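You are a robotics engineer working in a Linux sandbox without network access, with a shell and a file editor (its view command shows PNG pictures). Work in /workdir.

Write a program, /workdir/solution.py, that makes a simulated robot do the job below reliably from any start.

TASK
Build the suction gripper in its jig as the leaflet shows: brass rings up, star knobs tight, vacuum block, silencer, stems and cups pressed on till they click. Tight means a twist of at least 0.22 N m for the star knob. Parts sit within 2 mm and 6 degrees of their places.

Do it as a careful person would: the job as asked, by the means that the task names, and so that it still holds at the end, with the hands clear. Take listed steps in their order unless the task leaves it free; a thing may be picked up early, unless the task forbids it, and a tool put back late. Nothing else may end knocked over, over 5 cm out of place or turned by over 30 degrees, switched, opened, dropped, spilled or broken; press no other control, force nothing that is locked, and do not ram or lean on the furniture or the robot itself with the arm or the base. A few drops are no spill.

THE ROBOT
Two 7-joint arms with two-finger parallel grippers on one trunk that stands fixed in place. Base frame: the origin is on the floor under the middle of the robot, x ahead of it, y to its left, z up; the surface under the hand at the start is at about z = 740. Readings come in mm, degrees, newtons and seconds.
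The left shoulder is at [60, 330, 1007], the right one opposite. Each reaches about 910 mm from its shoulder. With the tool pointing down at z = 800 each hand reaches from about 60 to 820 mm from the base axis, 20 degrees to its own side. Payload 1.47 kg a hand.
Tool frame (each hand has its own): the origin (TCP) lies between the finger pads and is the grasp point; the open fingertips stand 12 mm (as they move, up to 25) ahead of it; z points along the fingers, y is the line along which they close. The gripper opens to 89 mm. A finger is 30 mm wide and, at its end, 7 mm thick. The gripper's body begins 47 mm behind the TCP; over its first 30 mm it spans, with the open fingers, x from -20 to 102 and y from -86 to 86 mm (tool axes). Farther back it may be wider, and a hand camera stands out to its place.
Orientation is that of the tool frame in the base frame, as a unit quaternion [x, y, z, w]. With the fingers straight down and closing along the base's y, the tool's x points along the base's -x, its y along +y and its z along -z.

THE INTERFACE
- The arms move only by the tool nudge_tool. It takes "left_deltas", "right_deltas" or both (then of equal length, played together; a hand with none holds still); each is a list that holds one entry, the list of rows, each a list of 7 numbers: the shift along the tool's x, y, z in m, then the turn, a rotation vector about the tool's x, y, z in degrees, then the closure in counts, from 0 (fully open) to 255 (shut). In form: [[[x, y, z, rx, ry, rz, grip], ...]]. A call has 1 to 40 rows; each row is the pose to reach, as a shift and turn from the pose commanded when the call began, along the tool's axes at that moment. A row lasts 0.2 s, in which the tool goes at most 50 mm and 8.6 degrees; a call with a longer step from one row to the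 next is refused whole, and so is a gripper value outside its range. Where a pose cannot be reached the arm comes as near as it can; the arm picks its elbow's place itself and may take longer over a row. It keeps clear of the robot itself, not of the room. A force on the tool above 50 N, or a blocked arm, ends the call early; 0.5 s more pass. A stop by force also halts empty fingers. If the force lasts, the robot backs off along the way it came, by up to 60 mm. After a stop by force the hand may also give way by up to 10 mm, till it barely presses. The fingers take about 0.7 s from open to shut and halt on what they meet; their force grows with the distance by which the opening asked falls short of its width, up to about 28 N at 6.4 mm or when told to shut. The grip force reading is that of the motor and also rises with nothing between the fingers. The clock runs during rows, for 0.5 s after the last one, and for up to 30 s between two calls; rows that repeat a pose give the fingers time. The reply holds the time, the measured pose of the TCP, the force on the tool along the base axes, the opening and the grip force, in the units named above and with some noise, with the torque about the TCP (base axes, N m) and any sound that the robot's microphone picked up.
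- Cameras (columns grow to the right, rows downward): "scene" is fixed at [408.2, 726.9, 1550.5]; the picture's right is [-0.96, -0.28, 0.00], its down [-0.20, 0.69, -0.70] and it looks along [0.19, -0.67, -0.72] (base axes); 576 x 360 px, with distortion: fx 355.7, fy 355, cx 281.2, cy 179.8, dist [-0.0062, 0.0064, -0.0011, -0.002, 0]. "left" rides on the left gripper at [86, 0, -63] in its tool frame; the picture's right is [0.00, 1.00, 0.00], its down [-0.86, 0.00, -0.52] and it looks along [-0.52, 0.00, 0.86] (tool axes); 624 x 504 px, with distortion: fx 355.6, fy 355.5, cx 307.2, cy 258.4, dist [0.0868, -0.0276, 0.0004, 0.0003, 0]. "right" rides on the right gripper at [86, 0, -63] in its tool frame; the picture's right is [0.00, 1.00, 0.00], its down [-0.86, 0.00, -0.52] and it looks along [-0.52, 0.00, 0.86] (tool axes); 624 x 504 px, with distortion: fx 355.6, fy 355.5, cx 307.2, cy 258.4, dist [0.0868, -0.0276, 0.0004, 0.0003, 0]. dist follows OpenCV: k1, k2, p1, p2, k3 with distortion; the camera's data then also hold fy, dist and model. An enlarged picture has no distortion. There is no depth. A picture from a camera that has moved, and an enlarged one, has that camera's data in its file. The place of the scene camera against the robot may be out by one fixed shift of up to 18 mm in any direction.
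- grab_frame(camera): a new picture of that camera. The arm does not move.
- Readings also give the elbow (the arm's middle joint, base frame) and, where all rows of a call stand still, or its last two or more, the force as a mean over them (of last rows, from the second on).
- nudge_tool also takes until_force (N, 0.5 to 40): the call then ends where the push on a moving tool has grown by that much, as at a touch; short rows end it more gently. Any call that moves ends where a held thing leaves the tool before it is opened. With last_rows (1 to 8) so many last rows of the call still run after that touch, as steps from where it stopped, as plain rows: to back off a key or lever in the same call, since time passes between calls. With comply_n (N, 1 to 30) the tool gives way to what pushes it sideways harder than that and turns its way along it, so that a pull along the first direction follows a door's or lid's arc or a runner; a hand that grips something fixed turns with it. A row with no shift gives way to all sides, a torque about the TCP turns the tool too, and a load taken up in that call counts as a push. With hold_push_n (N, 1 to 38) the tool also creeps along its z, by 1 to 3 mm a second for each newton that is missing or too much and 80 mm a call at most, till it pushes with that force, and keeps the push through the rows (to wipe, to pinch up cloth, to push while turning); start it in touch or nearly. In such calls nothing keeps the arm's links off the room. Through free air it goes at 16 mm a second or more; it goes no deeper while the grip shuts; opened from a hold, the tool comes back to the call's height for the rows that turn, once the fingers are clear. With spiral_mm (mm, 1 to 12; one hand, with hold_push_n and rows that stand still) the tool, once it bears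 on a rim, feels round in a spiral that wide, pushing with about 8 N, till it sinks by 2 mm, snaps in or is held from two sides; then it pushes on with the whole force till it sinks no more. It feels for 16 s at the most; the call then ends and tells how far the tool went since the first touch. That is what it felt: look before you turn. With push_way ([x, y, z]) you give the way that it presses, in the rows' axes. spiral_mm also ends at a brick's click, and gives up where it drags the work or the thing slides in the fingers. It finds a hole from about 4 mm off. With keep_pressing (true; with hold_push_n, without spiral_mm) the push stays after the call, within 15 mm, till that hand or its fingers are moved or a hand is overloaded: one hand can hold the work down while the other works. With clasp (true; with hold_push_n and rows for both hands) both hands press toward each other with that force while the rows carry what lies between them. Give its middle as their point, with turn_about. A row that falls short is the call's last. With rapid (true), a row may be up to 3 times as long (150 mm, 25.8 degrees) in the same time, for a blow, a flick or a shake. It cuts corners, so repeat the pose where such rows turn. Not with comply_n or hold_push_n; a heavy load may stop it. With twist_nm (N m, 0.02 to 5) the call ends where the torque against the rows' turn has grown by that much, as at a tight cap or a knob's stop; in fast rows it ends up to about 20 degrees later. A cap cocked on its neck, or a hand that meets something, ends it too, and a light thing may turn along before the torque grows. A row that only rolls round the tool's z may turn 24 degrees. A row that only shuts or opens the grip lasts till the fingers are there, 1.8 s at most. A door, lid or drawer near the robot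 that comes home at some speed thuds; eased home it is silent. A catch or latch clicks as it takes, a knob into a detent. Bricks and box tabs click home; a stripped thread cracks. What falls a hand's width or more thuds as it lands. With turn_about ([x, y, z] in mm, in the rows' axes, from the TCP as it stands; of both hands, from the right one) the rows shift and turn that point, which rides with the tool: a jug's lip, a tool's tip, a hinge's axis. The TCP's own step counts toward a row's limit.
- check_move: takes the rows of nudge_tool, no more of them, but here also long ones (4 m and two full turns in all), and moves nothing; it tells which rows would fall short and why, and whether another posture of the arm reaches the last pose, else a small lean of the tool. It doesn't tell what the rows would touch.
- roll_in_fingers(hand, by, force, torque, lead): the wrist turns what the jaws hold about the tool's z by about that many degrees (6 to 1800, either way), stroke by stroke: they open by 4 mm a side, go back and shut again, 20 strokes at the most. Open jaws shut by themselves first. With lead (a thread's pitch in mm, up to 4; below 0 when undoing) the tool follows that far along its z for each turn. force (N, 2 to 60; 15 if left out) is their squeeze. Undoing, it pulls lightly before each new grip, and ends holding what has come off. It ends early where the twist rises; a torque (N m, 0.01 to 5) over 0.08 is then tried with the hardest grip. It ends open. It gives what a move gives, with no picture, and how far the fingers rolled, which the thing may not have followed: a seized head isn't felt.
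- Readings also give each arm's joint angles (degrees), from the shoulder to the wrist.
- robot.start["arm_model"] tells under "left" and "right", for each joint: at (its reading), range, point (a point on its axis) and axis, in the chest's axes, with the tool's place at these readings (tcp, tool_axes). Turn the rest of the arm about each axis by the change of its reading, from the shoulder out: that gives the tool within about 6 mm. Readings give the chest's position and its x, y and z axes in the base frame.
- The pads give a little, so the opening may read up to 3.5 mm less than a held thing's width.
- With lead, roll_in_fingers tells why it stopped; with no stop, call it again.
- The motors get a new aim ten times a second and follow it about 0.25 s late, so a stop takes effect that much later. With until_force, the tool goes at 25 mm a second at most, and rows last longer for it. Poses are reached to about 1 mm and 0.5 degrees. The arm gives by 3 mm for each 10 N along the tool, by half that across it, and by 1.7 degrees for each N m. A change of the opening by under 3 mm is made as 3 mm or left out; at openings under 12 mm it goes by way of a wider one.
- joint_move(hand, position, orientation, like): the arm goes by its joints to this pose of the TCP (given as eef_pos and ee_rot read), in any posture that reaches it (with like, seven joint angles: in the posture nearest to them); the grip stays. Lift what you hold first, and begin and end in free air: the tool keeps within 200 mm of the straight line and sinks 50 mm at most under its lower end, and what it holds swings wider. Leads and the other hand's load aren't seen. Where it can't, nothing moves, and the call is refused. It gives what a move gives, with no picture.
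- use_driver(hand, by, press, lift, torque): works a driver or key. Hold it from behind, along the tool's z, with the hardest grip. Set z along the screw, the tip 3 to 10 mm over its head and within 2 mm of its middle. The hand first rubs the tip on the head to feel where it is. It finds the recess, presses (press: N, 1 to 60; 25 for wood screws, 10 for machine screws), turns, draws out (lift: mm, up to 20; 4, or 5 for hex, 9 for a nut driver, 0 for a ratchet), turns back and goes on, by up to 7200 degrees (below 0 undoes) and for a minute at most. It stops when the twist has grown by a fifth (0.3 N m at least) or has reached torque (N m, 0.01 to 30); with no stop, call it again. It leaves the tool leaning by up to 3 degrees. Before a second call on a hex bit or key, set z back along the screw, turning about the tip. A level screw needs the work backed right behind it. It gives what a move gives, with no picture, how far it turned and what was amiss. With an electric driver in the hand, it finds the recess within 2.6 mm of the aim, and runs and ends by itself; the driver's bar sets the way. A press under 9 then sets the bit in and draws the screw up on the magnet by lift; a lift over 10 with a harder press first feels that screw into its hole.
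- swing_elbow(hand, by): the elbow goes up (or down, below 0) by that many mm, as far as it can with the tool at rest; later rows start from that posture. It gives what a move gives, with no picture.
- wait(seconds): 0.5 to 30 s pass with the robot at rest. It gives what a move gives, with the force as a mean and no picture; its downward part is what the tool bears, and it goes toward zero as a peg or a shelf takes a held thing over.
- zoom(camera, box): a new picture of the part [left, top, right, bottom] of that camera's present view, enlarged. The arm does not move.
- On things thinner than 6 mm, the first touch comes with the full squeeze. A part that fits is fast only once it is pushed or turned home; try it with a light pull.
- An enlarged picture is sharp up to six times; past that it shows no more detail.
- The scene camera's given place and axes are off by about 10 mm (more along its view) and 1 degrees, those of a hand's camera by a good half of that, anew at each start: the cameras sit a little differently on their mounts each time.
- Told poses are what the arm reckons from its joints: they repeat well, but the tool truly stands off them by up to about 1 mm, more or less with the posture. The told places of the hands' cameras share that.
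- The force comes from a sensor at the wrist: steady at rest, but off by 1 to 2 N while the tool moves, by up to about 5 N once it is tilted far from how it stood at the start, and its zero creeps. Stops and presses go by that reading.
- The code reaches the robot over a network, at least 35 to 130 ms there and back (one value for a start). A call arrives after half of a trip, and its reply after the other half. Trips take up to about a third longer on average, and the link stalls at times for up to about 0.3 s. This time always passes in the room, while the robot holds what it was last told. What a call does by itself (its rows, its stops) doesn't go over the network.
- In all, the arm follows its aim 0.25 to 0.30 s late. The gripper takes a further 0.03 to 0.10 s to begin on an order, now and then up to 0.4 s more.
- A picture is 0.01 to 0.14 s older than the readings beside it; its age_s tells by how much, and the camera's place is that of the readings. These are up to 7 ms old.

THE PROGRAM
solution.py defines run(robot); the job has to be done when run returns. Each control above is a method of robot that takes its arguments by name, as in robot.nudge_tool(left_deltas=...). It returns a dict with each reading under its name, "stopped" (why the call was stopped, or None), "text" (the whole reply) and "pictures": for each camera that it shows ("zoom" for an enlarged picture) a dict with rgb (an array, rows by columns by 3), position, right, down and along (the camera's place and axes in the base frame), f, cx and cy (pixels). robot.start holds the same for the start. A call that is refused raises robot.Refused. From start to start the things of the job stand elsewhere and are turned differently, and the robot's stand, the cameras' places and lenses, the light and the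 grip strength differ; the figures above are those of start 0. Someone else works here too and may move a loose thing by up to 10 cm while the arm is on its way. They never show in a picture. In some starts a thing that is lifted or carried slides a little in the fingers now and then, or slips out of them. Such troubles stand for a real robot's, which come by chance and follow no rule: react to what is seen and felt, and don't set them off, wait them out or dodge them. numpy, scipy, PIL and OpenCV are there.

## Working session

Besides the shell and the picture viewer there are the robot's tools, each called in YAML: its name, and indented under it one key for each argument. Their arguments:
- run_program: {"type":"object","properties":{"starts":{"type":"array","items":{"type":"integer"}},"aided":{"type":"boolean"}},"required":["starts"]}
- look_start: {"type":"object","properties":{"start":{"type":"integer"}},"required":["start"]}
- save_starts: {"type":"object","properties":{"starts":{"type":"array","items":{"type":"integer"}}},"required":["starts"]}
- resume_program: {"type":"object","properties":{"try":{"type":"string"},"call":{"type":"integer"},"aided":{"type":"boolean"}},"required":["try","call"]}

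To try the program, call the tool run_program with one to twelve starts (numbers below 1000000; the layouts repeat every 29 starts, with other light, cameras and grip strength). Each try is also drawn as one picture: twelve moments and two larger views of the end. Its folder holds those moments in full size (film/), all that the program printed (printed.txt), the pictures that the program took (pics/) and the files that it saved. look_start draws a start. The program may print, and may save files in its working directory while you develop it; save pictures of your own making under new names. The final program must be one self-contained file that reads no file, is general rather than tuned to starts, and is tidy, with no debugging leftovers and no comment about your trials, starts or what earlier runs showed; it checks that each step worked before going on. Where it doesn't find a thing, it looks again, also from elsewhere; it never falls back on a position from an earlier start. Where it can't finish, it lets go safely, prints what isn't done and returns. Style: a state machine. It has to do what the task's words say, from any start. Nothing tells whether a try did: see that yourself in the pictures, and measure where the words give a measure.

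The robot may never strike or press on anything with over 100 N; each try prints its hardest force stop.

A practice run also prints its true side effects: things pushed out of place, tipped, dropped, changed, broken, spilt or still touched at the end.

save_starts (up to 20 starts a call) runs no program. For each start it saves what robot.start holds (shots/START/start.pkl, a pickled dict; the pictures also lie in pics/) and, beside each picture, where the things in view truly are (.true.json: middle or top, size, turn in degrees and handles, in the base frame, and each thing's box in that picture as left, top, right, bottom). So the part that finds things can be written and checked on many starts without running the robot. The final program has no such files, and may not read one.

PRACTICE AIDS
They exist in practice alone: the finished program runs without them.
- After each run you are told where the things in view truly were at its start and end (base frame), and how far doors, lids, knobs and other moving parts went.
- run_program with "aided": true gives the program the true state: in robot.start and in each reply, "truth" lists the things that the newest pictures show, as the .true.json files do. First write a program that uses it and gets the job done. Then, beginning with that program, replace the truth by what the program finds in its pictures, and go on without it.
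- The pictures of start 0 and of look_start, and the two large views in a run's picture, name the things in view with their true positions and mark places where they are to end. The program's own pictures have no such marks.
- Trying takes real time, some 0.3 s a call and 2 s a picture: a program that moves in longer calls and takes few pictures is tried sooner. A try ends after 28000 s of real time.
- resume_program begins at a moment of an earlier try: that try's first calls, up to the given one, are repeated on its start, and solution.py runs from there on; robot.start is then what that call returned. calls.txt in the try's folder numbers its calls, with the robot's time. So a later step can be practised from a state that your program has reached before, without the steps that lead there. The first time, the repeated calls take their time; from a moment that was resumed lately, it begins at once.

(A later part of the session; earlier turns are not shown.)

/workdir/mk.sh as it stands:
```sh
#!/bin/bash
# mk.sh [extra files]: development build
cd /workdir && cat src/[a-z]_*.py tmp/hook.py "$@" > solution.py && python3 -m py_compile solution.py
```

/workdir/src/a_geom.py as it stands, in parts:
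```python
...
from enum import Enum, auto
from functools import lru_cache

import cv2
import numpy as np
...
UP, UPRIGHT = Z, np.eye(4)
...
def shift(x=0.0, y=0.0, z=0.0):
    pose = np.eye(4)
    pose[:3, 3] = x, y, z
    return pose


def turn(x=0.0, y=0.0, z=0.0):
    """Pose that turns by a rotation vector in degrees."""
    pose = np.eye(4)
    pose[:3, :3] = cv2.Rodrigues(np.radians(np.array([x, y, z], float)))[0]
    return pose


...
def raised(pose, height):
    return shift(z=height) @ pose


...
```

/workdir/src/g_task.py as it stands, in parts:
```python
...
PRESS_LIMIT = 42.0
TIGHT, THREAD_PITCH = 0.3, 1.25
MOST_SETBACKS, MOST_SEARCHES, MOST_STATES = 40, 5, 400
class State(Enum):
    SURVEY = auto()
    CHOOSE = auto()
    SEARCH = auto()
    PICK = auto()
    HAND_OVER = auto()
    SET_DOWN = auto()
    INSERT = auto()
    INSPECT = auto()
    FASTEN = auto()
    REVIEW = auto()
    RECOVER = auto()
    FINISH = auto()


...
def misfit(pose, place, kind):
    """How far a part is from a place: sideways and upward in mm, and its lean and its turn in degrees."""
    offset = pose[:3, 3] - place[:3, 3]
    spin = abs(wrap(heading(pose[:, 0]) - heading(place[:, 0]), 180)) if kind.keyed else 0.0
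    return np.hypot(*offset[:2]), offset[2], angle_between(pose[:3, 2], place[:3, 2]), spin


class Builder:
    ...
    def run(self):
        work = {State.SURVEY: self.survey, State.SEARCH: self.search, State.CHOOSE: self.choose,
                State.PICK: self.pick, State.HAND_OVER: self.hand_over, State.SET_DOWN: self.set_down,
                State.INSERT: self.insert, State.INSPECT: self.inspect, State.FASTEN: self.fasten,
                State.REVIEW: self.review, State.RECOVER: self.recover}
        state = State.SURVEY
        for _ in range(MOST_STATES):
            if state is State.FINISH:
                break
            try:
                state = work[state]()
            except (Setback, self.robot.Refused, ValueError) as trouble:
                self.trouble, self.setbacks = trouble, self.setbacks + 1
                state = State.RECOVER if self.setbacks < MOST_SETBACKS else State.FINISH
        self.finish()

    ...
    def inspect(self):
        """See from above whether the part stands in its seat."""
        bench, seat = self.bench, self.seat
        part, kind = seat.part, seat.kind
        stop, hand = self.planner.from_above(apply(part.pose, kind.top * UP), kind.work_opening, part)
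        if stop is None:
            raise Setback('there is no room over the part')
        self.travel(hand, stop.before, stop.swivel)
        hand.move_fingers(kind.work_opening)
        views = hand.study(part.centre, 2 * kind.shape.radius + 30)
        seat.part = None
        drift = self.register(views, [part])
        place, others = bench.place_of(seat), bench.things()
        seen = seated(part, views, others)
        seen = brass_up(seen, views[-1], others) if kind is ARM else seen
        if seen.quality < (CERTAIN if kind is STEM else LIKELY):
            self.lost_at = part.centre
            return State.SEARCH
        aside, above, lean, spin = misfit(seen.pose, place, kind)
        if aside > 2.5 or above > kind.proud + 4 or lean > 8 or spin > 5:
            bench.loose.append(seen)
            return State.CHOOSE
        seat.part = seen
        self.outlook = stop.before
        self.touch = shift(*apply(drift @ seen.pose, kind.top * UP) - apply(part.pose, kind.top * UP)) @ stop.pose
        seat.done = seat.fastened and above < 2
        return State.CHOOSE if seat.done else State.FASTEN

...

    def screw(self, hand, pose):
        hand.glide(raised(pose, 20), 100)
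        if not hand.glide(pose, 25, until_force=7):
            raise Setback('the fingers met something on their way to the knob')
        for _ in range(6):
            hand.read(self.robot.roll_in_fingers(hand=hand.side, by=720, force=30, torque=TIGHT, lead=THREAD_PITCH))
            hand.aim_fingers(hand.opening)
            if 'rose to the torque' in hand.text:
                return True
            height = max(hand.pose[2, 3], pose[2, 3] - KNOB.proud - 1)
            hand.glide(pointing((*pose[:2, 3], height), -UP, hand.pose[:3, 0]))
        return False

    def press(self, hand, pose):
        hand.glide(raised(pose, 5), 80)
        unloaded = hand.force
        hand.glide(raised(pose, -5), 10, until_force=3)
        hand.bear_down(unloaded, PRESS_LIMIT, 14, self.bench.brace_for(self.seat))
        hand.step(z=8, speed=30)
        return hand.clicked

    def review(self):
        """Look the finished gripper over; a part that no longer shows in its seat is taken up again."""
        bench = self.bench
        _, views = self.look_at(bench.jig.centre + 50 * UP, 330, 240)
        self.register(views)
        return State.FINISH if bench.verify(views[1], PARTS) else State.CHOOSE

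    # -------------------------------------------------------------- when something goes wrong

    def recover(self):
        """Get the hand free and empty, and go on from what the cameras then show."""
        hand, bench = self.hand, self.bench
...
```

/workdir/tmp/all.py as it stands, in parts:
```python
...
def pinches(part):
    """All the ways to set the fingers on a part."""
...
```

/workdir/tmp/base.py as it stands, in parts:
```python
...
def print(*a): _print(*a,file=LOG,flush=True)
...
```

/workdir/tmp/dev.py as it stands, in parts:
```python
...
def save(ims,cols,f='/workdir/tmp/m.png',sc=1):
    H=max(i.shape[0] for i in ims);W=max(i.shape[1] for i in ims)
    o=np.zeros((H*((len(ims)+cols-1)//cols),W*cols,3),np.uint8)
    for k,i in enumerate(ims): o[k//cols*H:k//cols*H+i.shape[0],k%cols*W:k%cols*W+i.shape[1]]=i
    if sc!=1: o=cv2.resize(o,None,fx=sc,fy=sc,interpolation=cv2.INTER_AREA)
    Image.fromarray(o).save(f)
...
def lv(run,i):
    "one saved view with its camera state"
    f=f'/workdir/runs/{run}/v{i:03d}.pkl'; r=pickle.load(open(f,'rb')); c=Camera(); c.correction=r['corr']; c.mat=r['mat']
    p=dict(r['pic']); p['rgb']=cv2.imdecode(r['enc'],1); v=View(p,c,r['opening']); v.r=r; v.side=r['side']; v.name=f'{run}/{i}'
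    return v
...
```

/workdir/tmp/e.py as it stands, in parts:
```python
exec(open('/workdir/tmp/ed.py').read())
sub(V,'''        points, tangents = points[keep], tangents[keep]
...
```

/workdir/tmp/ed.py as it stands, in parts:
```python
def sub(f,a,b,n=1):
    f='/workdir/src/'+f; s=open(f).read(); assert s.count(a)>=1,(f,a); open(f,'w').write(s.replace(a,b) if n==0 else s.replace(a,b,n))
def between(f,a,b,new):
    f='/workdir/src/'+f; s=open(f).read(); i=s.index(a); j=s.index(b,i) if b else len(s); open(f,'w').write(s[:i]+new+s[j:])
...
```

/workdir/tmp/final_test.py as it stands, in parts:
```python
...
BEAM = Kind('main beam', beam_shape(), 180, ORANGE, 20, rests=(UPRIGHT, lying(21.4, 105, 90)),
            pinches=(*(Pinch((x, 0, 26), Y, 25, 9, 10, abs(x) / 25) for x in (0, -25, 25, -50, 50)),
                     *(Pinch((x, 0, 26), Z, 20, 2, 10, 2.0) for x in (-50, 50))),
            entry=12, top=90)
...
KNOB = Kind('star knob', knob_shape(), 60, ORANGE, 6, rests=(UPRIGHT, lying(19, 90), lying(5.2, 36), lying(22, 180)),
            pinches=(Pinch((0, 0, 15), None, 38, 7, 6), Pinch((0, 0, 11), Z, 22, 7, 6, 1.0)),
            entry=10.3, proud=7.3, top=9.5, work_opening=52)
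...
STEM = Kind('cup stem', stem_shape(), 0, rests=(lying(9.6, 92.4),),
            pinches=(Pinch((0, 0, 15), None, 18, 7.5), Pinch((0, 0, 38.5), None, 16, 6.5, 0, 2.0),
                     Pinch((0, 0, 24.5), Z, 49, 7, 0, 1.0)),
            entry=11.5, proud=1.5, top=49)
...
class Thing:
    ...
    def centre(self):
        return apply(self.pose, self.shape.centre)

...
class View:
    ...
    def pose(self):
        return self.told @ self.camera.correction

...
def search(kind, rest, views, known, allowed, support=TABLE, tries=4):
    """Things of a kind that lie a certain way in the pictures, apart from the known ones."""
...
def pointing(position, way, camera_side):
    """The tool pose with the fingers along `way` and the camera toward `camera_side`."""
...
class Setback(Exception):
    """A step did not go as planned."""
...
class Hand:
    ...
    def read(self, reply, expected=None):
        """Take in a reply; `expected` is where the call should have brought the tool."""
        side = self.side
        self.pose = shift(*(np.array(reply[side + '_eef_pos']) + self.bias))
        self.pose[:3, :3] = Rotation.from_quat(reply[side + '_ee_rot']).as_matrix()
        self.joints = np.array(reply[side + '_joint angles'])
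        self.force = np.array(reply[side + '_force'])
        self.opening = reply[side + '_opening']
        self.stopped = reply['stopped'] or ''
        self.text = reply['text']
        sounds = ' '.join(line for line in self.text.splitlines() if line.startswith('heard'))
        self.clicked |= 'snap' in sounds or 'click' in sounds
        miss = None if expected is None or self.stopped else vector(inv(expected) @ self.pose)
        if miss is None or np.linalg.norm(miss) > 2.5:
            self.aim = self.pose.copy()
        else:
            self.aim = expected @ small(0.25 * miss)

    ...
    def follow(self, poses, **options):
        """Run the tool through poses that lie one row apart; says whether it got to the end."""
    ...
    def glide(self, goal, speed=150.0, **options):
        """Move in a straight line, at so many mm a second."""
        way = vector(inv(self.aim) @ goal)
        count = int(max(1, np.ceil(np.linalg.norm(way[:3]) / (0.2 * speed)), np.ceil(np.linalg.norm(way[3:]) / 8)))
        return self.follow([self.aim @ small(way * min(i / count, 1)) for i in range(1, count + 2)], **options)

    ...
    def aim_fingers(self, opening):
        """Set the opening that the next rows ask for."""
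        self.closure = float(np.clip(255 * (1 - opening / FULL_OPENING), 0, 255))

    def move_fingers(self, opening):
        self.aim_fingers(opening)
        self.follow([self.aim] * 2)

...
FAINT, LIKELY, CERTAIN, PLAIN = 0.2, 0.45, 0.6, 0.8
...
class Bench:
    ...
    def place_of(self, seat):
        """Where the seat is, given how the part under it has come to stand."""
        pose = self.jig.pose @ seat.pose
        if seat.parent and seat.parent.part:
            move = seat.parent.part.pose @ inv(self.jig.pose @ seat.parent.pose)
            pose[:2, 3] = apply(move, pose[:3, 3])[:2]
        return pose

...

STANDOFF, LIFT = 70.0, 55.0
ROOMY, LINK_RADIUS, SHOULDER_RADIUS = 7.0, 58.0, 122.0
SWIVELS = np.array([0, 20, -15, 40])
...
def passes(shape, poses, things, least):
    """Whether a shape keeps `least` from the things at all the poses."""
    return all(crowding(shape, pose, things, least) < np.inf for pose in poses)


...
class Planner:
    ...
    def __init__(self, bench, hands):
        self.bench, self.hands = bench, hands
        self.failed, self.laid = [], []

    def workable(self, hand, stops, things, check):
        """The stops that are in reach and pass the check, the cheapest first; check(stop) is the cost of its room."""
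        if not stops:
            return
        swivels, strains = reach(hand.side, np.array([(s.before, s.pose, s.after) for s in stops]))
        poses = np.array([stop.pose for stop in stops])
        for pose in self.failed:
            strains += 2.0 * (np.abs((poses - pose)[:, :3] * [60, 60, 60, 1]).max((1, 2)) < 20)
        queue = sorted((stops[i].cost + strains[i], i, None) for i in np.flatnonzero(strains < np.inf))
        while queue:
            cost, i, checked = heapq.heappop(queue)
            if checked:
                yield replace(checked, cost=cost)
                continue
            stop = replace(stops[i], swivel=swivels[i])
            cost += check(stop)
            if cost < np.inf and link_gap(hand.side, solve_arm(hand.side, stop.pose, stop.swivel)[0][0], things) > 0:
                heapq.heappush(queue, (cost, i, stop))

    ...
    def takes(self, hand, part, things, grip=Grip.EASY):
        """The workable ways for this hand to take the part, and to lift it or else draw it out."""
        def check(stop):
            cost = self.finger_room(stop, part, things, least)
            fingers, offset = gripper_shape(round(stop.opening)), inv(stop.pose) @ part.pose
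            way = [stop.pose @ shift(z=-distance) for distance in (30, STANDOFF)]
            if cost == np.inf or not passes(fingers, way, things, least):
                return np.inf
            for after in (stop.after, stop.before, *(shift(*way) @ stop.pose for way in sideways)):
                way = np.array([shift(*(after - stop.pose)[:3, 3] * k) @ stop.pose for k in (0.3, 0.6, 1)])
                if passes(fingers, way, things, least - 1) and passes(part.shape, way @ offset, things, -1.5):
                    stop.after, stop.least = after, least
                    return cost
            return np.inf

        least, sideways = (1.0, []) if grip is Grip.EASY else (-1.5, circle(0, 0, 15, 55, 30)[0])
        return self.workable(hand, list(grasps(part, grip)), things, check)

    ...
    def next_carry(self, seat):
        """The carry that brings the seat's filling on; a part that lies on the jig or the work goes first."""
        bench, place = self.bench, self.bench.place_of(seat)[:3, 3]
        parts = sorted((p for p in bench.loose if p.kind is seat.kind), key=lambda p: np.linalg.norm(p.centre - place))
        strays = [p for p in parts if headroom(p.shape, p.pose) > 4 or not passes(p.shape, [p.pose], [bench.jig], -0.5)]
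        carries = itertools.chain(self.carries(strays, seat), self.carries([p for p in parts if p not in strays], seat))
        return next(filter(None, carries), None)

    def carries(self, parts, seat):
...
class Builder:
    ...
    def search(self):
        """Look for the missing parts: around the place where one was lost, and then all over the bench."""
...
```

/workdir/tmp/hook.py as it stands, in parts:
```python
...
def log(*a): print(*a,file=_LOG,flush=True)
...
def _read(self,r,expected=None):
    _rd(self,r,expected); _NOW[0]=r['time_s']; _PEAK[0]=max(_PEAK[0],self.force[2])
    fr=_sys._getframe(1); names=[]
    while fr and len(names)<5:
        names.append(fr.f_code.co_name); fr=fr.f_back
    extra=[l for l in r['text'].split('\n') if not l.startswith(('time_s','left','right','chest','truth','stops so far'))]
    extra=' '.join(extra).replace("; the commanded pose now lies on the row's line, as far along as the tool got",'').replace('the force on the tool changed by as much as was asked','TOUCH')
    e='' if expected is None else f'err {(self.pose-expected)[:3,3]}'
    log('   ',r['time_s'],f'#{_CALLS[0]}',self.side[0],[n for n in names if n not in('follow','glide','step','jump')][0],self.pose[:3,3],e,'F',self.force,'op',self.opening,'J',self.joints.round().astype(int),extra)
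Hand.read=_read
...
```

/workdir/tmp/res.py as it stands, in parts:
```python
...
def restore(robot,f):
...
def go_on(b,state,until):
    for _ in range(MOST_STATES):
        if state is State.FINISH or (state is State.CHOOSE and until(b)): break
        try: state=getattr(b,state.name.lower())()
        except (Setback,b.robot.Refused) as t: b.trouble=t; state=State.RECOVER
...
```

```bash
cd /workdir && ls runs/049_start53/film | tr '\n' ' '; python3 - <<'E'
exec(open('/workdir/tmp/dev.py').read())
import glob
F=sorted(glob.glob('runs/049_start53/film/*.png'))
ims=[np.array(Image.open(f).convert('RGB')) for f in F[1:3]]
v=lv('049_start53',28); w=lv('049_start53',30)
print(v.r['bench']['mat'])
save(ims+[v.rgb,w.rgb],2)
E
for f in runs/0[2-4]*/log.txt; do grep -H -B1 "SETBACK Dropped" $f | grep -v "SETBACK\|^--" | awk -v f=$f '{print substr(f,6,11),$2,$3,$4,$5,$6,$7,$8,$9}'; done | grep -E "^(029|036|038|048|049)" | cut -c1-100
```

```text
00_0s.png 01_24s.png 02_88s.png 03_118s.png 04_175s.png 05_226s.png 06_332s.png 07_425s.png 08_606s.png 09_762s.png 10_996s.png 11_1057s.png [[ 392. -548.]
 [ 798.  448.]]
029_start23 174.9 #100 r drive [ 451.7 -215.6 823.4]
029_start24 636.0 #197 r pick [ 741.2 -264.4 824.3]
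029_start28 92.7 #51 l drive [405.8 143.1 844.2] err
029_start28 756.3 #297 r pick [ 419.7 -108.4 818.7]
038_start38 94.7 #51 l drive [514. 10.4 864.1] err
038_start38 918.2 #461 l pick [342.1 161.7 821.9] err
038_start42 911.6 #414 r pick [435. 162.1 821.1] err
038_start42 932.4 #428 r pick [410.8 159.3 821.9] err
038_start43 150.2 #92 l pick [669.8 277.5 822.7] err
038_start43 715.1 #281 r drive [ 611.1 -364.8 869.9]
048_start47 151.8 #84 l drive [644.9 119.9 850.9] err
048_start47 739.8 #251 r drive [ 633.9 -234. 891.4]
048_start49 627.2 #193 r pick [ 404.3 -335.3 824.2]
049_start53 97.5 #50 l pick [419.1 104.7 836.7] err
049_start57 94.8 #50 l pick [382.9 156.2 837.3] err
```

View /workdir/tmp/m.png

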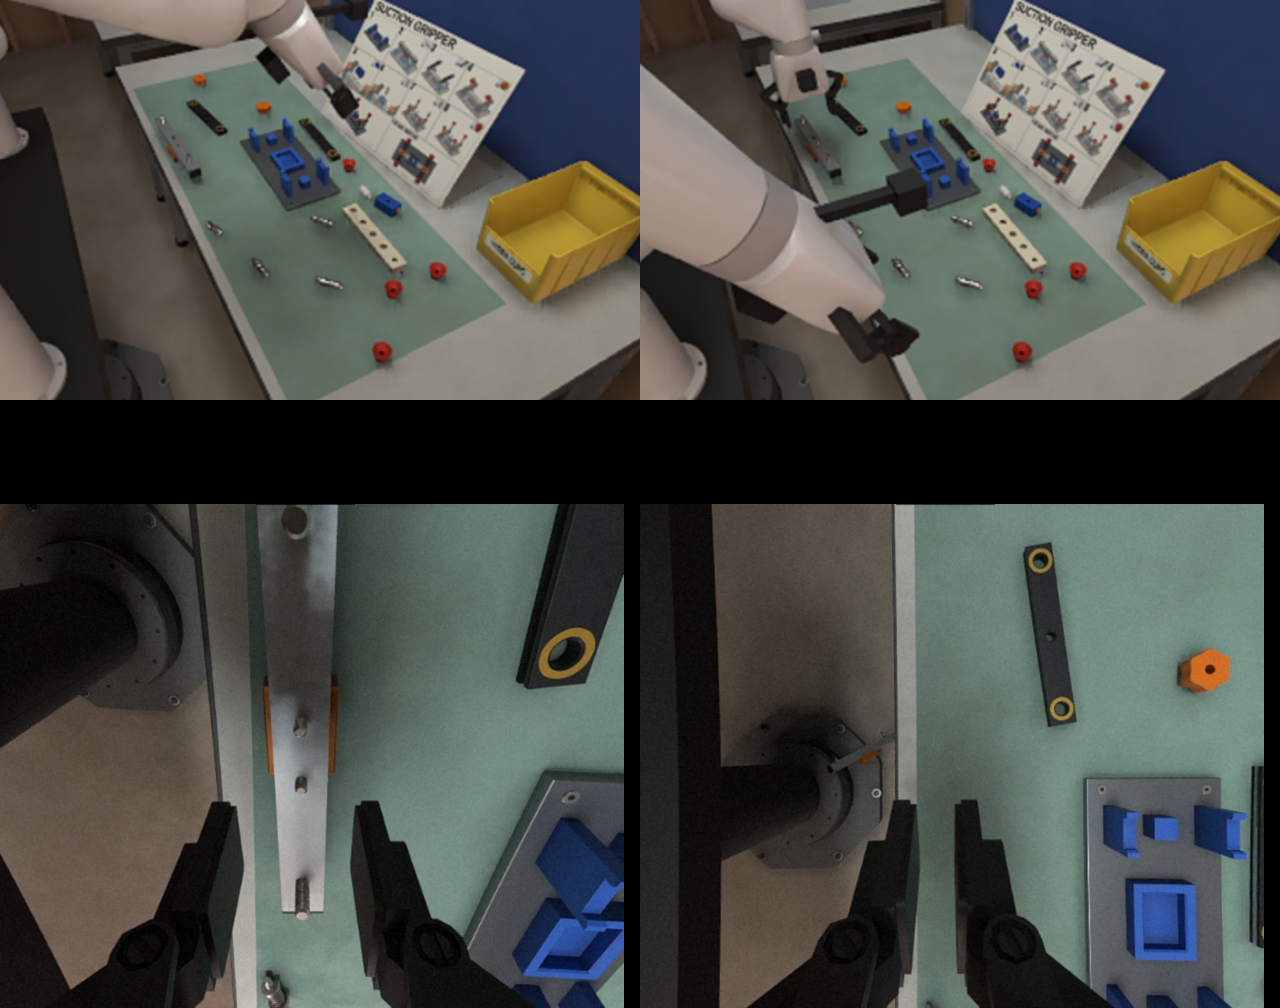

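```bash
cd /workdir && cat tmp/res.py tmp/x1.py | head -60; sed -n 194,203p runs/049_start52/calls.txt; cat > solution.py <<'E'
import numpy as np
from PIL import Image
def show(r,tag):
    print(tag,r['time_s'],r['left_eef_pos'],'F',r['left_force'],'T',r['left_wrist_torque'],'op',r['left_opening'],'ff',r['left_finger_force'],'J7',r['left_joint angles'][6],r['stopped'],[l for l in r['text'].split('\n') if l.startswith(('heard','fingers','strokes'))])
def run(robot):
    show(robot.start,'start')
    robot.grab_frame(camera='left')
    r=robot.roll_in_fingers(hand='left',by=720,force=30,torque=0.3,lead=1.25); show(r,'roll')
    print(r['text'][-700:])
    robot.grab_frame(camera='left'); robot.grab_frame(camera='scene')
E
```

```text
# ---- resume helper
_KINDS={k.name:k for k in (JIG,RACK,BIN,LEAFLET,*PARTS)}
def restore(robot,f):
    d=_pk.load(open(f,'rb')); keep=Hand.view_of; Hand.view_of=lambda s,p:None
    robot.start['pictures']={'left':0,'right':0}; b=Builder(_Robot(robot)); Hand.view_of=keep; B=b.bench; B.mat=d['bench']['mat']
    for n,p,q in d['bench']['things']:
        t=Thing(_KINDS[n],p.copy(),q)
        if t.kind is JIG: B.jig=t
        elif t.kind in PARTS: B.loose.append(t)
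        else: B.fixtures.append(t)
    for s,(p,fa,dn) in zip(B.seats,d['bench']['seats']):
        s.part=None if p is None else Thing(s.kind,p.copy()); s.fastened,s.done=fa,dn
    for h in b.hands:
        h.camera.correction,h.camera.mat,h.bias,h.parked=d['cams'][h.side]; h.read(robot.start); h.aim_fingers(h.opening)
    return b
def go_on(b,state,until):
    for _ in range(MOST_STATES):
        if state is State.FINISH or (state is State.CHOOSE and until(b)): break
        try: state=getattr(b,state.name.lower())()
        except (Setback,b.robot.Refused) as t: b.trouble=t; state=State.RECOVER
def put(b,part,rest):
    "sabotage: lay the part in the given rest"
    P=b.planner; things=P.obstacles(part); up=part.kind.rests[rest][2,2]
    targets=[t for t in P.free_spots(part,things,part.centre) if abs(t[1][2,2]-up)<.05]
    for h in P.by_distance(part.centre):
        for take in P.takes(h,part,things):
            leave=next(P.leaves(h,part.kind,take,targets,things,False),None)
            if leave:
                b.carry=Carry(h,part,take,leave); go_on(b,State.PICK,lambda b:True)
                b.lost_at=b.bench.loose.pop().centre; go_on(b,State.SEARCH,lambda b:True)
                t=b.bench.loose[-1]; log('PUT',t.kind.name,'wanted %.2f got %.2f q %.2f'%(up,t.pose[2,2],t.quality),_near(t.kind,t.centre)); return t
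    log('NO PUT')
def topple(b,part,rot,want=lambda take:True):
    "sabotage: let the part go turned by rot, as low as can be"
    P=b.planner; things=P.obstacles(part); kind=part.kind
    pts=grid(np.arange(480,660,30),np.arange(-450,451,30),[TABLE])
    room=np.min([t.shape.distance(apply(inv(t.pose),pts+5*UP)) for t in things],axis=0); pts=pts[np.argsort(-room)[:25]]
    for h in P.by_distance(part.centre):
        for take in filter(want,P.takes(h,part,things)):
            grip=inv(part.pose)@take.pose; G=gripper_shape(round(take.opening))
            for pt,yaw,sp in itertools.product(pts,range(0,360,30),(0,180)):
                T=shift(*pt)@turn(z=yaw)@resting(rot@turn(z=sp),kind.shape,0); T=raised(T,4-min(headroom(kind.shape,T),headroom(G,T@grip)-4)); pose=T@grip
                if pose[2,2]>0.36: continue
                st=Stop(0,pose,raised(pose,50),raised(pose,50),take.width,take.span,T,take.opening)
                leave=next(P.workable(h,[st],things,lambda s:crowding(G,s.pose,things,6)+crowding(kind.shape,s.target,things,6)),None)
                if leave:
                    b.carry=Carry(h,part,take,leave); log('TOPPLE',pt,yaw,headroom(kind.shape,T))
                    if b.pick() is not State.SET_DOWN: return
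                    b.travel(h,leave.before,leave.swivel); h.glide(pose,40,until_force=5); h.held=None; h.move_fingers(take.opening); h.glide(pose@shift(z=-35),40); h.step(z=60)
                    c=apply(T,kind.shape.centre)*[1,1,0]+750*UP
                    stop,h=P.viewpoint(c,330); b.travel(h,stop.pose,stop.swivel); h.study(c,300)
                    t=min((t for t in _TRUTH[0] if t['name']==kind.name),key=lambda t:np.linalg.norm(np.array(t['centre'])-c)); log('PUT',_N[0]-1,t)
                    b.bench.fixtures.append(Thing(kind,shift(*t['centre'][:2],TABLE)@turn(z=t['yaw']))); return
    log('NO PUT')
def run(robot):
    b=restore(robot,'/workdir/runs/038_start43/s0411_choose.pkl')
    go_on(b,State.CHOOSE,lambda b:all(s.done for s in b.bench.seats[:11]))
194 355.1 s nudge_tool
195 356.8 s nudge_tool
196 399.7 s roll_in_fingers
197 400.8 s nudge_tool
198 453.5 s roll_in_fingers
199 454.6 s nudge_tool
200 506.5 s roll_in_fingers
201 507.6 s nudge_tool
202 520.0 s roll_in_fingers
203 521.0 s nudge_tool
```

resume_program:
  try: "049_start52"
  call: 201

```text
start 52: the program ran to its end; ended at 529 s after 4 calls; force stops 0; side effects: none; picture: runs/050_start52/film.png
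truly, at the start (base frame, mm): main beam middle [640.0, 344.0, 769.0], turned 87.0 degrees; cross arm middle [580.0, 41.0, 746.0], turned 10.0 degrees; cross arm middle [329.0, 124.0, 746.0], turned -153.0 degrees; cup stem middle [263.0, -84.0, 749.0], turned -169.0 degrees; suction cup middle [359.0, -35.0, 751.0], turned -71.0 degrees; cup stem middle [642.0, -331.0, 749.0], turned -23.0 degrees; suction cup middle [618.0, -128.0, 751.0], turned -61.0 degrees; star knob middle [492.0, 236.0, 751.0], turned 72.0 degrees; cup stem middle [307.0, -313.0, 749.0], turned -125.0 degrees; suction cup middle [369.0, -343.0, 751.0], turned 13.0 degrees; cup stem middle [299.0, -171.0, 749.0], turned -132.0 degrees; suction cup middle [550.0, -101.0, 751.0], turned -82.0 degrees; star knob middle [513.0, 177.0, 751.0], turned 87.0 degrees; vacuum block middle [385.0, -247.0, 752.0], turned 104.0 degrees; silencer middle [529.0, -149.0, 748.0], turned -125.0 degrees
truly, at the end (base frame, mm): main beam middle [470.0, 0.0, 783.0], turned -90.0 degrees; cross arm middle [470.0, -85.0, 796.0], turned 90.0 degrees; cross arm middle [469.0, 85.0, 796.0], turned 90.0 degrees; cup stem middle [263.0, -84.0, 749.0], turned -169.0 degrees; suction cup middle [359.0, -35.0, 751.0], turned -71.0 degrees; cup stem middle [642.0, -331.0, 749.0], turned -23.0 degrees; suction cup middle [618.0, -128.0, 751.0], turned -61.0 degrees; star knob middle [492.0, 236.0, 751.0], turned 72.0 degrees; cup stem middle [307.0, -313.0, 749.0], turned -125.0 degrees; suction cup middle [369.0, -343.0, 751.0], turned 13.0 degrees; cup stem middle [299.0, -171.0, 749.0], turned -132.0 degrees; suction cup middle [593.0, -198.0, 751.0], turned -83.0 degrees; star knob middle [470.0, -85.0, 813.0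], turned 101.0 degrees; vacuum block middle [385.0, -247.0, 752.0], turned 104.0 degrees; silencer middle [442.0, -198.0, 748.0], turned 180.0 degrees; gripper leaflet middle [808.0, 61.0, 873.0], turned -95.0 degrees
start 507.6 [470.5, -83.8, 834.3] F [-0.1, -0.5, 0.0] T [0.07, -0.01, 0.0] op 54.7 ff 0.1 J7 -161.0 None []
roll 528.9 [468.8, -84.4, 834.6] F [-0.2, -0.5, 0.4] T [0.06, -0.02, 0.01] op 54.7 ff 0.0 J7 -10.2 the twist at the wrist rose to the torque asked for ['fingers rolled: 11.0', 'strokes: 2']
_wrist_torque: [0.06, -0.02, 0.01]
left_opening: 54.7
left_finger_force: 0.0
left_joint angles: [30.7, 30.8, 17.3, 99.0, -11.5, 51.9, -10.2]
left_elbow: [218.0, 218.1, 1232.8]
right_eef_pos: [338.6, -560.6, 1051.4]
right_ee_rot: [0.964, 0.002, 0.267, 0.0]
right_force: [0.9, -0.1, 0.2]
right_mean force: [0.98, 0.08, 0.33]
right_wrist_torque: [0.0, 0.15, 0.01]
right_opening: 0.0
right_finger_force: 20.5
right_joint angles: [-49.6, -39.7, -2.4, 145.8, 27.1, 56.9, -63.5]
right_elbow: [-36.9, -219.9, 1266.1]
chest position: [0.0, 0.0, 1007.1]
chest axes: [[1.0, 0.0, 0.0], [0.0, 1.0, 0.0], [0.0, 0.0, 1.0]]
fingers rolled: 11.0
strokes: 2
stopped: the twist at the wrist rose to the torque asked for
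```

```bash
cd /workdir && cat > solution.py <<'E'
import numpy as np
def show(r,tag):
    print(tag,r['time_s'],r['left_eef_pos'],'F',r['left_force'],'T',r['left_wrist_torque'],'op',r['left_opening'],'ff',r['left_finger_force'],'J7',r['left_joint angles'][6],r['stopped'] or '',[l for l in r['text'].split('\n') if l.startswith(('heard','fingers','strokes'))] or '')
def run(robot):
    show(robot.start,'start'); o=255*(1-54.7/88.9)
    def go(rows,tag,**k):
        r=robot.nudge_tool(left_deltas=[rows],**k); show(r,tag); return r
    go([[0,0,0,0,0,-20*i,o] for i in (1,2,3,4,5,6,6)],'back')
    go([[0,0,0,0,0,0,255]]*2,'shut')
    for i in range(14):
        r=go([[0,0,0,0,0,a,255] for a in (1,2,2)],'turn')
        if abs(r['left_wrist_torque'][2])>0.42: break
    go([[0,0,0,0,0,0,o]]*2,'open')
    go([[0,0,0,0,0,0,255]]*2,'shut')
    go([[0,0,0,0,0,a,255] for a in range(1,31)],'twist',twist_nm=0.3)
    go([[0,0,0,0,0,0,255]]*2,'hold')
    go([[0,0,0,0,0,0,o]]*2,'open')
E
```

```text
(no output)
```

resume_program:
  try: "049_start52"
  call: 201

```text
start 52: the program ran to its end; ended at 530 s after 17 calls; force stops 0; side effects: none; picture: runs/051_start52/film.png
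truly, at the start (base frame, mm): main beam middle [640.0, 344.0, 769.0], turned 87.0 degrees; cross arm middle [580.0, 41.0, 746.0], turned 10.0 degrees; cross arm middle [329.0, 124.0, 746.0], turned -153.0 degrees; cup stem middle [263.0, -84.0, 749.0], turned -169.0 degrees; suction cup middle [359.0, -35.0, 751.0], turned -71.0 degrees; cup stem middle [642.0, -331.0, 749.0], turned -23.0 degrees; suction cup middle [618.0, -128.0, 751.0], turned -61.0 degrees; star knob middle [492.0, 236.0, 751.0], turned 72.0 degrees; cup stem middle [307.0, -313.0, 749.0], turned -125.0 degrees; suction cup middle [369.0, -343.0, 751.0], turned 13.0 degrees; cup stem middle [299.0, -171.0, 749.0], turned -132.0 degrees; suction cup middle [550.0, -101.0, 751.0], turned -82.0 degrees; star knob middle [513.0, 177.0, 751.0], turned 87.0 degrees; vacuum block middle [385.0, -247.0, 752.0], turned 104.0 degrees; silencer middle [529.0, -149.0, 748.0], turned -125.0 degrees
truly, at the end (base frame, mm): main beam middle [470.0, 0.0, 783.0], turned -90.0 degrees; cross arm middle [469.0, -85.0, 796.0], turned 90.0 degrees; cross arm middle [471.0, 85.0, 796.0], turned 90.0 degrees; cup stem middle [263.0, -84.0, 749.0], turned -169.0 degrees; suction cup middle [359.0, -35.0, 751.0], turned -71.0 degrees; cup stem middle [642.0, -331.0, 749.0], turned -23.0 degrees; suction cup middle [618.0, -128.0, 751.0], turned -61.0 degrees; star knob middle [492.0, 236.0, 751.0], turned 72.0 degrees; cup stem middle [307.0, -313.0, 749.0], turned -125.0 degrees; suction cup middle [369.0, -343.0, 751.0], turned 13.0 degrees; cup stem middle [299.0, -171.0, 749.0], turned -132.0 degrees; suction cup middle [593.0, -198.0, 751.0], turned -83.0 degrees; star knob middle [469.0, -85.0, 813.0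], turned 99.0 degrees; vacuum block middle [385.0, -247.0, 752.0], turned 104.0 degrees; silencer middle [442.0, -198.0, 748.0], turned 180.0 degrees; gripper leaflet middle [808.0, 61.0, 873.0], turned -95.0 degrees
start 507.6 [470.5, -83.8, 834.3] F [-0.1, -0.5, 0.0] T [0.07, -0.01, 0.0] op 54.7 ff 0.1 J7 -161.0  
back 509.6 [470.0, -84.0, 834.4] F [0.2, -0.6, 0.3] T [0.08, 0.04, 0.0] op 54.7 ff 0.0 J7 -50.9  
shut 511.1 [470.0, -84.1, 834.6] F [0.5, -0.7, 0.1] T [0.04, 0.05, 0.02] op 36.7 ff 27.9 J7 -51.0  
turn 512.3 [470.2, -84.0, 834.6] F [-0.1, -0.9, 0.4] T [0.1, 0.17, 0.09] op 36.7 ff 28.4 J7 -52.8  
turn 513.6 [469.6, -84.2, 834.6] F [-2.4, -0.8, 1.0] T [-0.04, 0.22, 0.18] op 36.7 ff 28.3 J7 -54.5  
turn 514.9 [469.8, -84.1, 834.6] F [-2.3, -1.0, 0.8] T [-0.05, 0.3, 0.21] op 36.7 ff 27.3 J7 -56.2  
turn 516.2 [470.0, -84.2, 834.6] F [-1.9, -0.7, 0.2] T [-0.01, 0.19, 0.22] op 36.7 ff 27.9 J7 -58.1  
turn 517.4 [469.6, -84.1, 834.6] F [-2.3, -0.8, 0.7] T [0.0, 0.27, 0.24] op 36.7 ff 28.1 J7 -59.9  
turn 518.7 [469.7, -84.1, 834.6] F [-2.8, -1.0, 0.3] T [0.03, 0.2, 0.3] op 36.7 ff 27.7 J7 -61.8  
turn 520.0 [469.5, -84.1, 834.6] F [-3.1, -0.9, 0.4] T [0.03, 0.14, 0.33] op 36.7 ff 27.6 J7 -63.3  
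turn 521.2 [469.4, -84.1, 834.7] F [-2.8, -1.1, 0.3] T [0.11, 0.11, 0.38] op 36.7 ff 27.2 J7 -65.3  
turn 522.5 [469.4, -84.1, 834.7] F [-2.9, -0.6, 0.0] T [0.04, 0.05, 0.41] op 36.7 ff 27.3 J7 -67.0  
turn 523.8 [469.4, -84.1, 834.7] F [-2.6, -1.0, 0.2] T [0.08, 0.13, 0.47] op 36.7 ff 28.0 J7 -68.8  
open 525.1 [470.5, -83.9, 834.6] F [0.2, -0.3, 0.0] T [0.05, 0.03, 0.0] op 54.7 ff 0.0 J7 -68.9  
shut 526.5 [470.5, -83.8, 834.7] F [0.2, -0.6, 0.2] T [0.08, 0.04, 0.0] op 36.7 ff 28.0 J7 -69.0  
twist 527.7 [470.6, -83.5, 834.7] F [1.2, 0.0, 0.2] T [0.0, 0.0, -0.05] op 36.7 ff 28.1 J7 -69.6 stopped in row 3 (left hand): the torque grew by the amount asked; the commanded pose is now the measured one 
hold 528.7 [470.2, -83.5, 834.7] F [1.8, 0.1, 0.2] T [0.04, -0.04, -0.11] op 36.7 ff 28.3 J7 -69.6  
open 530.0 [470.2, -83.9, 834.4] F [0.2, -0.3, 0.1] T [0.03, 0.03, 0.0] op 54.7 ff 0.1 J7 -69.4
```

```bash
cd /workdir && python3 - <<'E'
import glob,re
R=[]
for f in sorted(glob.glob('runs/0[34]*/log.txt')):
    S=[(re.search(r'STATE (\w+)',l).group(1),int(re.search(r'cpu=(\d+)',l).group(1)),re.search(r'call (\d+)',l).group(1),l) for l in open(f) if l.startswith('STATE')]
    for a,b in zip(S,S[1:]):
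        if a[0]=='choose' and b[1]-a[1]>14: R.append((b[1]-a[1],f[5:16],a[2],b[0],b[3].split('rss')[1][4:30].strip()))
for r in sorted(R,reverse=True)[:28]: print(r)
E
cat tmp/sim.py | head -20
```

```text
(1524, '049_start52', '376', 'search', '')
(1523, '049_start52', '308', 'search', '')
(1508, '049_start52', '336', 'search', '')
(1444, '049_start52', '353', 'search', '')
(1332, '049_start52', '312', 'search', '')
(1311, '049_start52', '282', 'search', '')
(101, '047_start9/', '795', 'pick', 'suction cup r at [ 337. -')
(97, '031_start26', '357', 'pick', 'suction cup r at [441. -3')
(97, '031_start26', '320', 'pick', 'suction cup r at [442. -3')
(93, '031_start26', '246', 'pick', 'suction cup r at [452. -3')
(91, '045_start5/', '134', 'pick', 'suction cup l at [426. 12')
(91, '031_start26', '283', 'pick', 'suction cup r at [448. -3')
(88, '031_start26', '394', 'pick', 'suction cup r at [447. -3')
(87, '045_start5/', '152', 'pick', 'suction cup l at [424. 13')
(75, '041_start5/', '882', 'pick', 'suction cup l at [454.  8')
(72, '038_start38', '271', 'search', '')
(66, '041_start5/', '717', 'pick', 'suction cup r at [ 494. -')
(65, '041_start5/', '843', 'pick', 'suction cup l at [464.  7')
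(65, '041_start5/', '806', 'pick', 'suction cup l at [458.  8')
(65, '041_start3/', '551', 'pick', 'silencer r at [ 831. -116')
(64, '041_start3/', '708', 'pick', 'silencer r at [ 838. -116')
(63, '041_start3/', '754', 'pick', 'silencer r at [ 827. -160')
(63, '031_start26', '208', 'pick', 'suction cup r at [ 391. -')
(62, '041_start3/', '704', 'pick', 'silencer r at [ 833. -109')
(61, '041_start5/', '943', 'pick', 'suction cup l at [457.  9')
(60, '041_start3/', '1066', 'pick', 'silencer r at [ 829. -157')
(59, '041_start3/', '779', 'pick', 'silencer r at [ 826. -158')
(57, '047_start10', '479', 'pick', 'star knob r at [ 521. -12')
# offline: plan the whole job on a stored bench
exec(open('/workdir/tmp/dev.py').read())
K={k.name:k for k in (BEAM,ARM,KNOB,BLOCK,SILENCER,STEM,CUP,JIG,RACK,BIN,LEAFLET)}
class FH:
    def __init__(s,side):
        s.side=side; s.parked=True; s.held=None; s.opening=88
        s.pose=overhead(380,560*np.sign(SHOULDER[side][1])); s.joints=solve_arm(side,s.pose)[0][0]
def loadbench(f):
    d=pickle.load(open(f,'rb')); B=Bench(); mat=None
    if isinstance(d,dict): mat=d['mat']; d=d['things']
    for n,p,q in d:
        t=Thing(K[n],p,q)
        if t.kind is JIG: B.jig=t
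        elif t.kind in PARTS: B.loose.append(t)
        else: B.fixtures.append(t)
    B.mat=B.jig.pose[:2,3]+np.array([[-230,-500],[170,500]]) if mat is None else mat
    return B
def desc(c):
    t,l=c.take,c.leave; o=inv(t.pose)@c.part.pose
    return f"{c.part.kind.name:12s} {c.hand.side[0]} at {c.part.centre[:2].round()} tilt {angle_between(t.pose[:3,2],-UP):.0f} w {t.span:.0f}/{t.opening:.0f} sw {t.swivel} cost {t.cost:.1f} -> {'seat' if c.seat else 'SPOT'} {l.target[:2,3].round()} tilt {angle_between(l.pose[:3,2],-UP):.0f} hd {heading(l.pose[:3,2]+l.pose[:3,0]):.0f} op {l.opening:.0f} sw {l.swivel} cost {l.cost:.1f}"
```

```bash
cd /workdir && head -22 src/a_geom.py && cat > tmp/e1.py <<'E'
exec(open('/workdir/tmp/ed.py').read())
sub(D,"""        self.force = np.array(reply[side + '_force'])
""","""        self.force = np.array(reply[side + '_force'])
        self.twist = reply[side + '_wrist_torque'][2]
""")
between(G,"    def screw(self, hand, pose):","    def press(self, hand, pose):",'''    def screw(self, hand, pose):
        """Run the knob down its thread, and then tighten it."""
        hand.glide(raised(pose, 20), 100)
        if not hand.glide(pose, 25, until_force=7):
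            raise Setback('the fingers met something on their way to the knob')
        way = np.clip(self.seat.part.pose[2, 3] - self.bench.place_of(self.seat)[2, 3], 0.2, KNOB.proud)
        calls = int(np.ceil(way / THREAD_PITCH / 2))
        for _ in range(calls):
            hand.read(self.robot.roll_in_fingers(hand=hand.side, by=360 * way / THREAD_PITCH / calls, force=30,
                                                 torque=TIGHT, lead=THREAD_PITCH))
            hand.aim_fingers(hand.opening)
            hand.glide(pointing((*pose[:2, 3], max(hand.pose[2, 3], pose[2, 3] - way - 1)), -UP, hand.pose[:3, 0]))
            if 'rose to the torque' in hand.text:
                break
        return any(self.tighten(hand) for _ in range(4))

    @staticmethod
    def tighten(hand):
        """One slow stroke on the knob's flats, in steps; says whether the twist, read at rest, came to TIGHT."""
        hand.glide(hand.aim @ turn(z=-STROKE))
        unloaded, turned = hand.twist, 0
        hand.move_fingers(0)
        gripped = hand.opening > KNOB.pinches[0].width - 6
        while gripped and turned < STROKE and hand.twist - unloaded < TIGHT:
            step = 6 if hand.twist - unloaded < TIGHT / 4 else 2
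            hand.glide(hand.aim @ turn(z=step))
            turned += step
        tight = hand.twist - unloaded >= TIGHT
        hand.move_fingers(KNOB.work_opening + 3)
        return tight

''')
sub(G,"TIGHT, THREAD_PITCH = 0.3, 1.25","TIGHT, THREAD_PITCH, STROKE = 0.32, 1.25, 120")
sub(G,"""    FASTEN = auto()
""","""    FASTEN = auto()
    RESEAT = auto()
""")
sub(G,"""                State.REVIEW: self.review, State.RECOVER""","""                State.RESEAT: self.reseat, State.REVIEW: self.review, State.RECOVER""")
sub(G,"""        if seen.quality < (CERTAIN if kind is STEM else LIKELY):
            self.lost_at = part.centre
            return State.SEARCH
        aside, above, lean, spin = misfit(seen.pose, place, kind)
        if aside""","""        aside, above, lean, spin = misfit(seen.pose, place, kind)
        if kind is BEAM and bench.built and (seen.quality < CERTAIN or above > 2 or lean > 2):
            seat.part, self.touch, self.outlook = part, stop.pose, stop.before
            return State.RESEAT
        if seen.quality < (CERTAIN if kind is STEM else LIKELY):
            self.lost_at = part.centre
            return State.SEARCH
        if aside""")
sub(G,"""    def review(self):""",'''    def reseat(self):
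        """Rub a beam that has caught on the rim of its nest back in, with all that is on it."""
        hand, seat = self.hand, self.seat
        seat.tries += 1
        if seat.tries > 3:
            return State.FINISH
        hand.glide(raised(self.touch, -60), 25, until_force=3)
        along, across = seat.part.pose[:3, :2].T * (1.5 + seat.tries)
        rub = [shift(*k * way) @ hand.aim for way in (along, across) for k in np.sin(np.linspace(0, 2 * np.pi, 17))]
        hand.follow(rub, hold_push_n=8)
        hand.step(z=10, speed=30)
        hand.glide(self.outlook, 100)
        return State.INSPECT

    def review(self):''')
sub(P,"""        self.failed, self.laid = [], []
""","""        self.failed, self.laid = [], []
        self.deadline = np.inf
""")
sub(P,"""        if not stops:
            return
        swivels""","""        if not stops or process_time() > self.deadline:
            return
        swivels""")
sub(P,"        while queue:\n","        while queue and process_time() < self.deadline:\n")
sub(P,"""        return next(filter(None, carries), None)
""","""        self.deadline = process_time() + PATIENCE
        carry = next(filter(None, carries), None)
        self.deadline = np.inf
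        return carry
""")
sub(P,"STANDOFF, LIFT = 70.0, 55.0\n","STANDOFF, LIFT, EDGE_MARGIN = 70.0, 55.0, 100.0\nPATIENCE = 240.0\n")
sub(P,"""            for after in (stop.after, stop.before, *(shift(*way) @ stop.pose for way in sideways)):
                way = np.array([shift(*(after - stop.pose)[:3, 3] * k) @ stop.pose for k in (0.3, 0.6, 1)])
                if passes(fingers, way, things, least - 1) and passes(part.shape, way @ offset, things, -1.5):
                    stop.after, stop.least = after, least
                    return cost
            return np.inf

""","""            exits = [(shift(x=inward) @ stop.after, 5.0, 5.0)] * bool(inward)
            afters = stop.after, stop.before, *(shift(*way) @ stop.pose for way in sideways)
            for after, finger_gap, part_gap in exits + [(after, least - 1, -1.5) for after in afters]:
                way = np.array([shift(*(after - stop.pose)[:3, 3] * k) @ stop.pose for k in (0.3, 0.6, 1)])
                if passes(fingers, way, things, finger_gap) and passes(part.shape, way @ offset, things, part_gap):
                    stop.after, stop.least = after, least
                    return cost
            return np.inf

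        inward = np.clip(self.bench.mat[0, 0] + EDGE_MARGIN - part.centre[0], 0, LIFT)
""")
sub(P,'''take the part, and to lift it or else draw it out."""''','''take the part, and to lift it (away from the edge) or draw it out."""''')
sub(A,"from itertools" if False else "from functools import lru_cache\n","from functools import lru_cache\nfrom time import process_time\n")
E
python3 tmp/e1.py; awk 'length>120' src/*.py; grep -n "rose to" src/g_task.py; cat tmp/ed.py
```

```text
"""Builds the suction gripper in its jig, in the order of the leaflet.

The hand cameras are calibrated on the jig, and the parts are found by fitting their edges to the pictures.
Each part is then taken, measured between the fingers, lowered into its seat by eye and by feel, screwed tight
or pressed till it clicks, and looked at once more. `Builder`, at the end, is the state machine that does this.
Lengths are in mm, angles in degrees and forces in newtons; poses are 4 x 4 matrices in the base frame.
"""
import heapq
import itertools
from contextlib import suppress
from copy import copy
from dataclasses import dataclass, replace
from enum import Enum, auto
from functools import lru_cache

import cv2
import numpy as np
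from scipy.optimize import least_squares
from scipy.spatial import KDTree
from scipy.spatial.transform import Rotation

X, Y, Z = np.eye(3)
418:            if 'rose to the torque' in hand.text:
def sub(f,a,b,n=1):
    f='/workdir/src/'+f; s=open(f).read(); assert s.count(a)>=1,(f,a); open(f,'w').write(s.replace(a,b) if n==0 else s.replace(a,b,n))
def between(f,a,b,new):
    f='/workdir/src/'+f; s=open(f).read(); i=s.index(a); j=s.index(b,i) if b else len(s); open(f,'w').write(s[:i]+new+s[j:])
A,M,V,D,B,P,G='a_geom.py b_models.py c_vision.py d_arm.py e_bench.py f_plan.py g_task.py'.split()
```

```bash
cd /workdir && cat > tmp/e2.py <<'E'
exec(open('/workdir/tmp/ed.py').read())
sub(G,"""            hand.aim_fingers(hand.opening)
            hand.glide(pointing((*pose[:2, 3], max""","""            snug = 'rose to the torque' in hand.text
            hand.aim_fingers(hand.opening)
            hand.glide(pointing((*pose[:2, 3], max""")
sub(G,"""            if 'rose to the torque' in hand.text:
                break""","""            if snug:
                break""")
E
python3 tmp/e2.py; sed -i "s/'F',self.force,'op'/'F',self.force,'T',self.twist,'op'/" tmp/hook.py; cat > tmp/x1.py <<'E'
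def run(robot):
    b=restore(robot,'/workdir/runs/049_start52/s0209_choose.pkl')
    go_on(b,State.CHOOSE,lambda b:all(s.done for s in b.bench.seats[:5]))
E
./mk.sh tmp/res.py tmp/x1.py; ls runs/049_start52/s0209*
```

```text
runs/049_start52/s0209_choose.pkl
```

resume_program:
  try: "049_start52"
  call: 209

```text
start 52: the program ran to its end; ended at 629 s after 47 calls; force stops 1, the hardest at 50 N; side effects: none; picture: runs/052_start52/film.png
truly, at the start (base frame, mm): main beam middle [640.0, 344.0, 769.0], turned 87.0 degrees; cross arm middle [580.0, 41.0, 746.0], turned 10.0 degrees; cross arm middle [329.0, 124.0, 746.0], turned -153.0 degrees; cup stem middle [263.0, -84.0, 749.0], turned -169.0 degrees; suction cup middle [359.0, -35.0, 751.0], turned -71.0 degrees; cup stem middle [642.0, -331.0, 749.0], turned -23.0 degrees; suction cup middle [618.0, -128.0, 751.0], turned -61.0 degrees; star knob middle [492.0, 236.0, 751.0], turned 72.0 degrees; cup stem middle [307.0, -313.0, 749.0], turned -125.0 degrees; suction cup middle [369.0, -343.0, 751.0], turned 13.0 degrees; cup stem middle [299.0, -171.0, 749.0], turned -132.0 degrees; suction cup middle [550.0, -101.0, 751.0], turned -82.0 degrees; star knob middle [513.0, 177.0, 751.0], turned 87.0 degrees; vacuum block middle [385.0, -247.0, 752.0], turned 104.0 degrees; silencer middle [529.0, -149.0, 748.0], turned -125.0 degrees
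truly, at the end (base frame, mm): main beam middle [470.0, 1.0, 793.0], turned -89.0 degrees; cross arm middle [472.0, -85.0, 797.0], turned 90.0 degrees; cross arm middle [468.0, 84.0, 814.0], turned 94.0 degrees; cup stem middle [263.0, -84.0, 749.0], turned -169.0 degrees; suction cup middle [359.0, -35.0, 751.0], turned -71.0 degrees; cup stem middle [642.0, -331.0, 749.0], turned -23.0 degrees; suction cup middle [618.0, -128.0, 751.0], turned -61.0 degrees; star knob middle [472.0, 221.0, 751.0], turned 30.0 degrees; cup stem middle [307.0, -313.0, 749.0], turned -125.0 degrees; suction cup middle [369.0, -343.0, 751.0], turned 13.0 degrees; cup stem middle [299.0, -171.0, 749.0], turned -132.0 degrees; suction cup middle [593.0, -198.0, 751.0], turned -83.0 degrees; star knob middle [472.0, -86.0, 814.0], turned 27.0 degrees; vacuum block middle [385.0, -247.0, 752.0], turned 104.0 degrees; silencer middle [442.0, -198.0, 748.0], turned 180.0 degrees; gripper leaflet middle [808.0, 61.0, 873.0], turned -95.0 degrees
```

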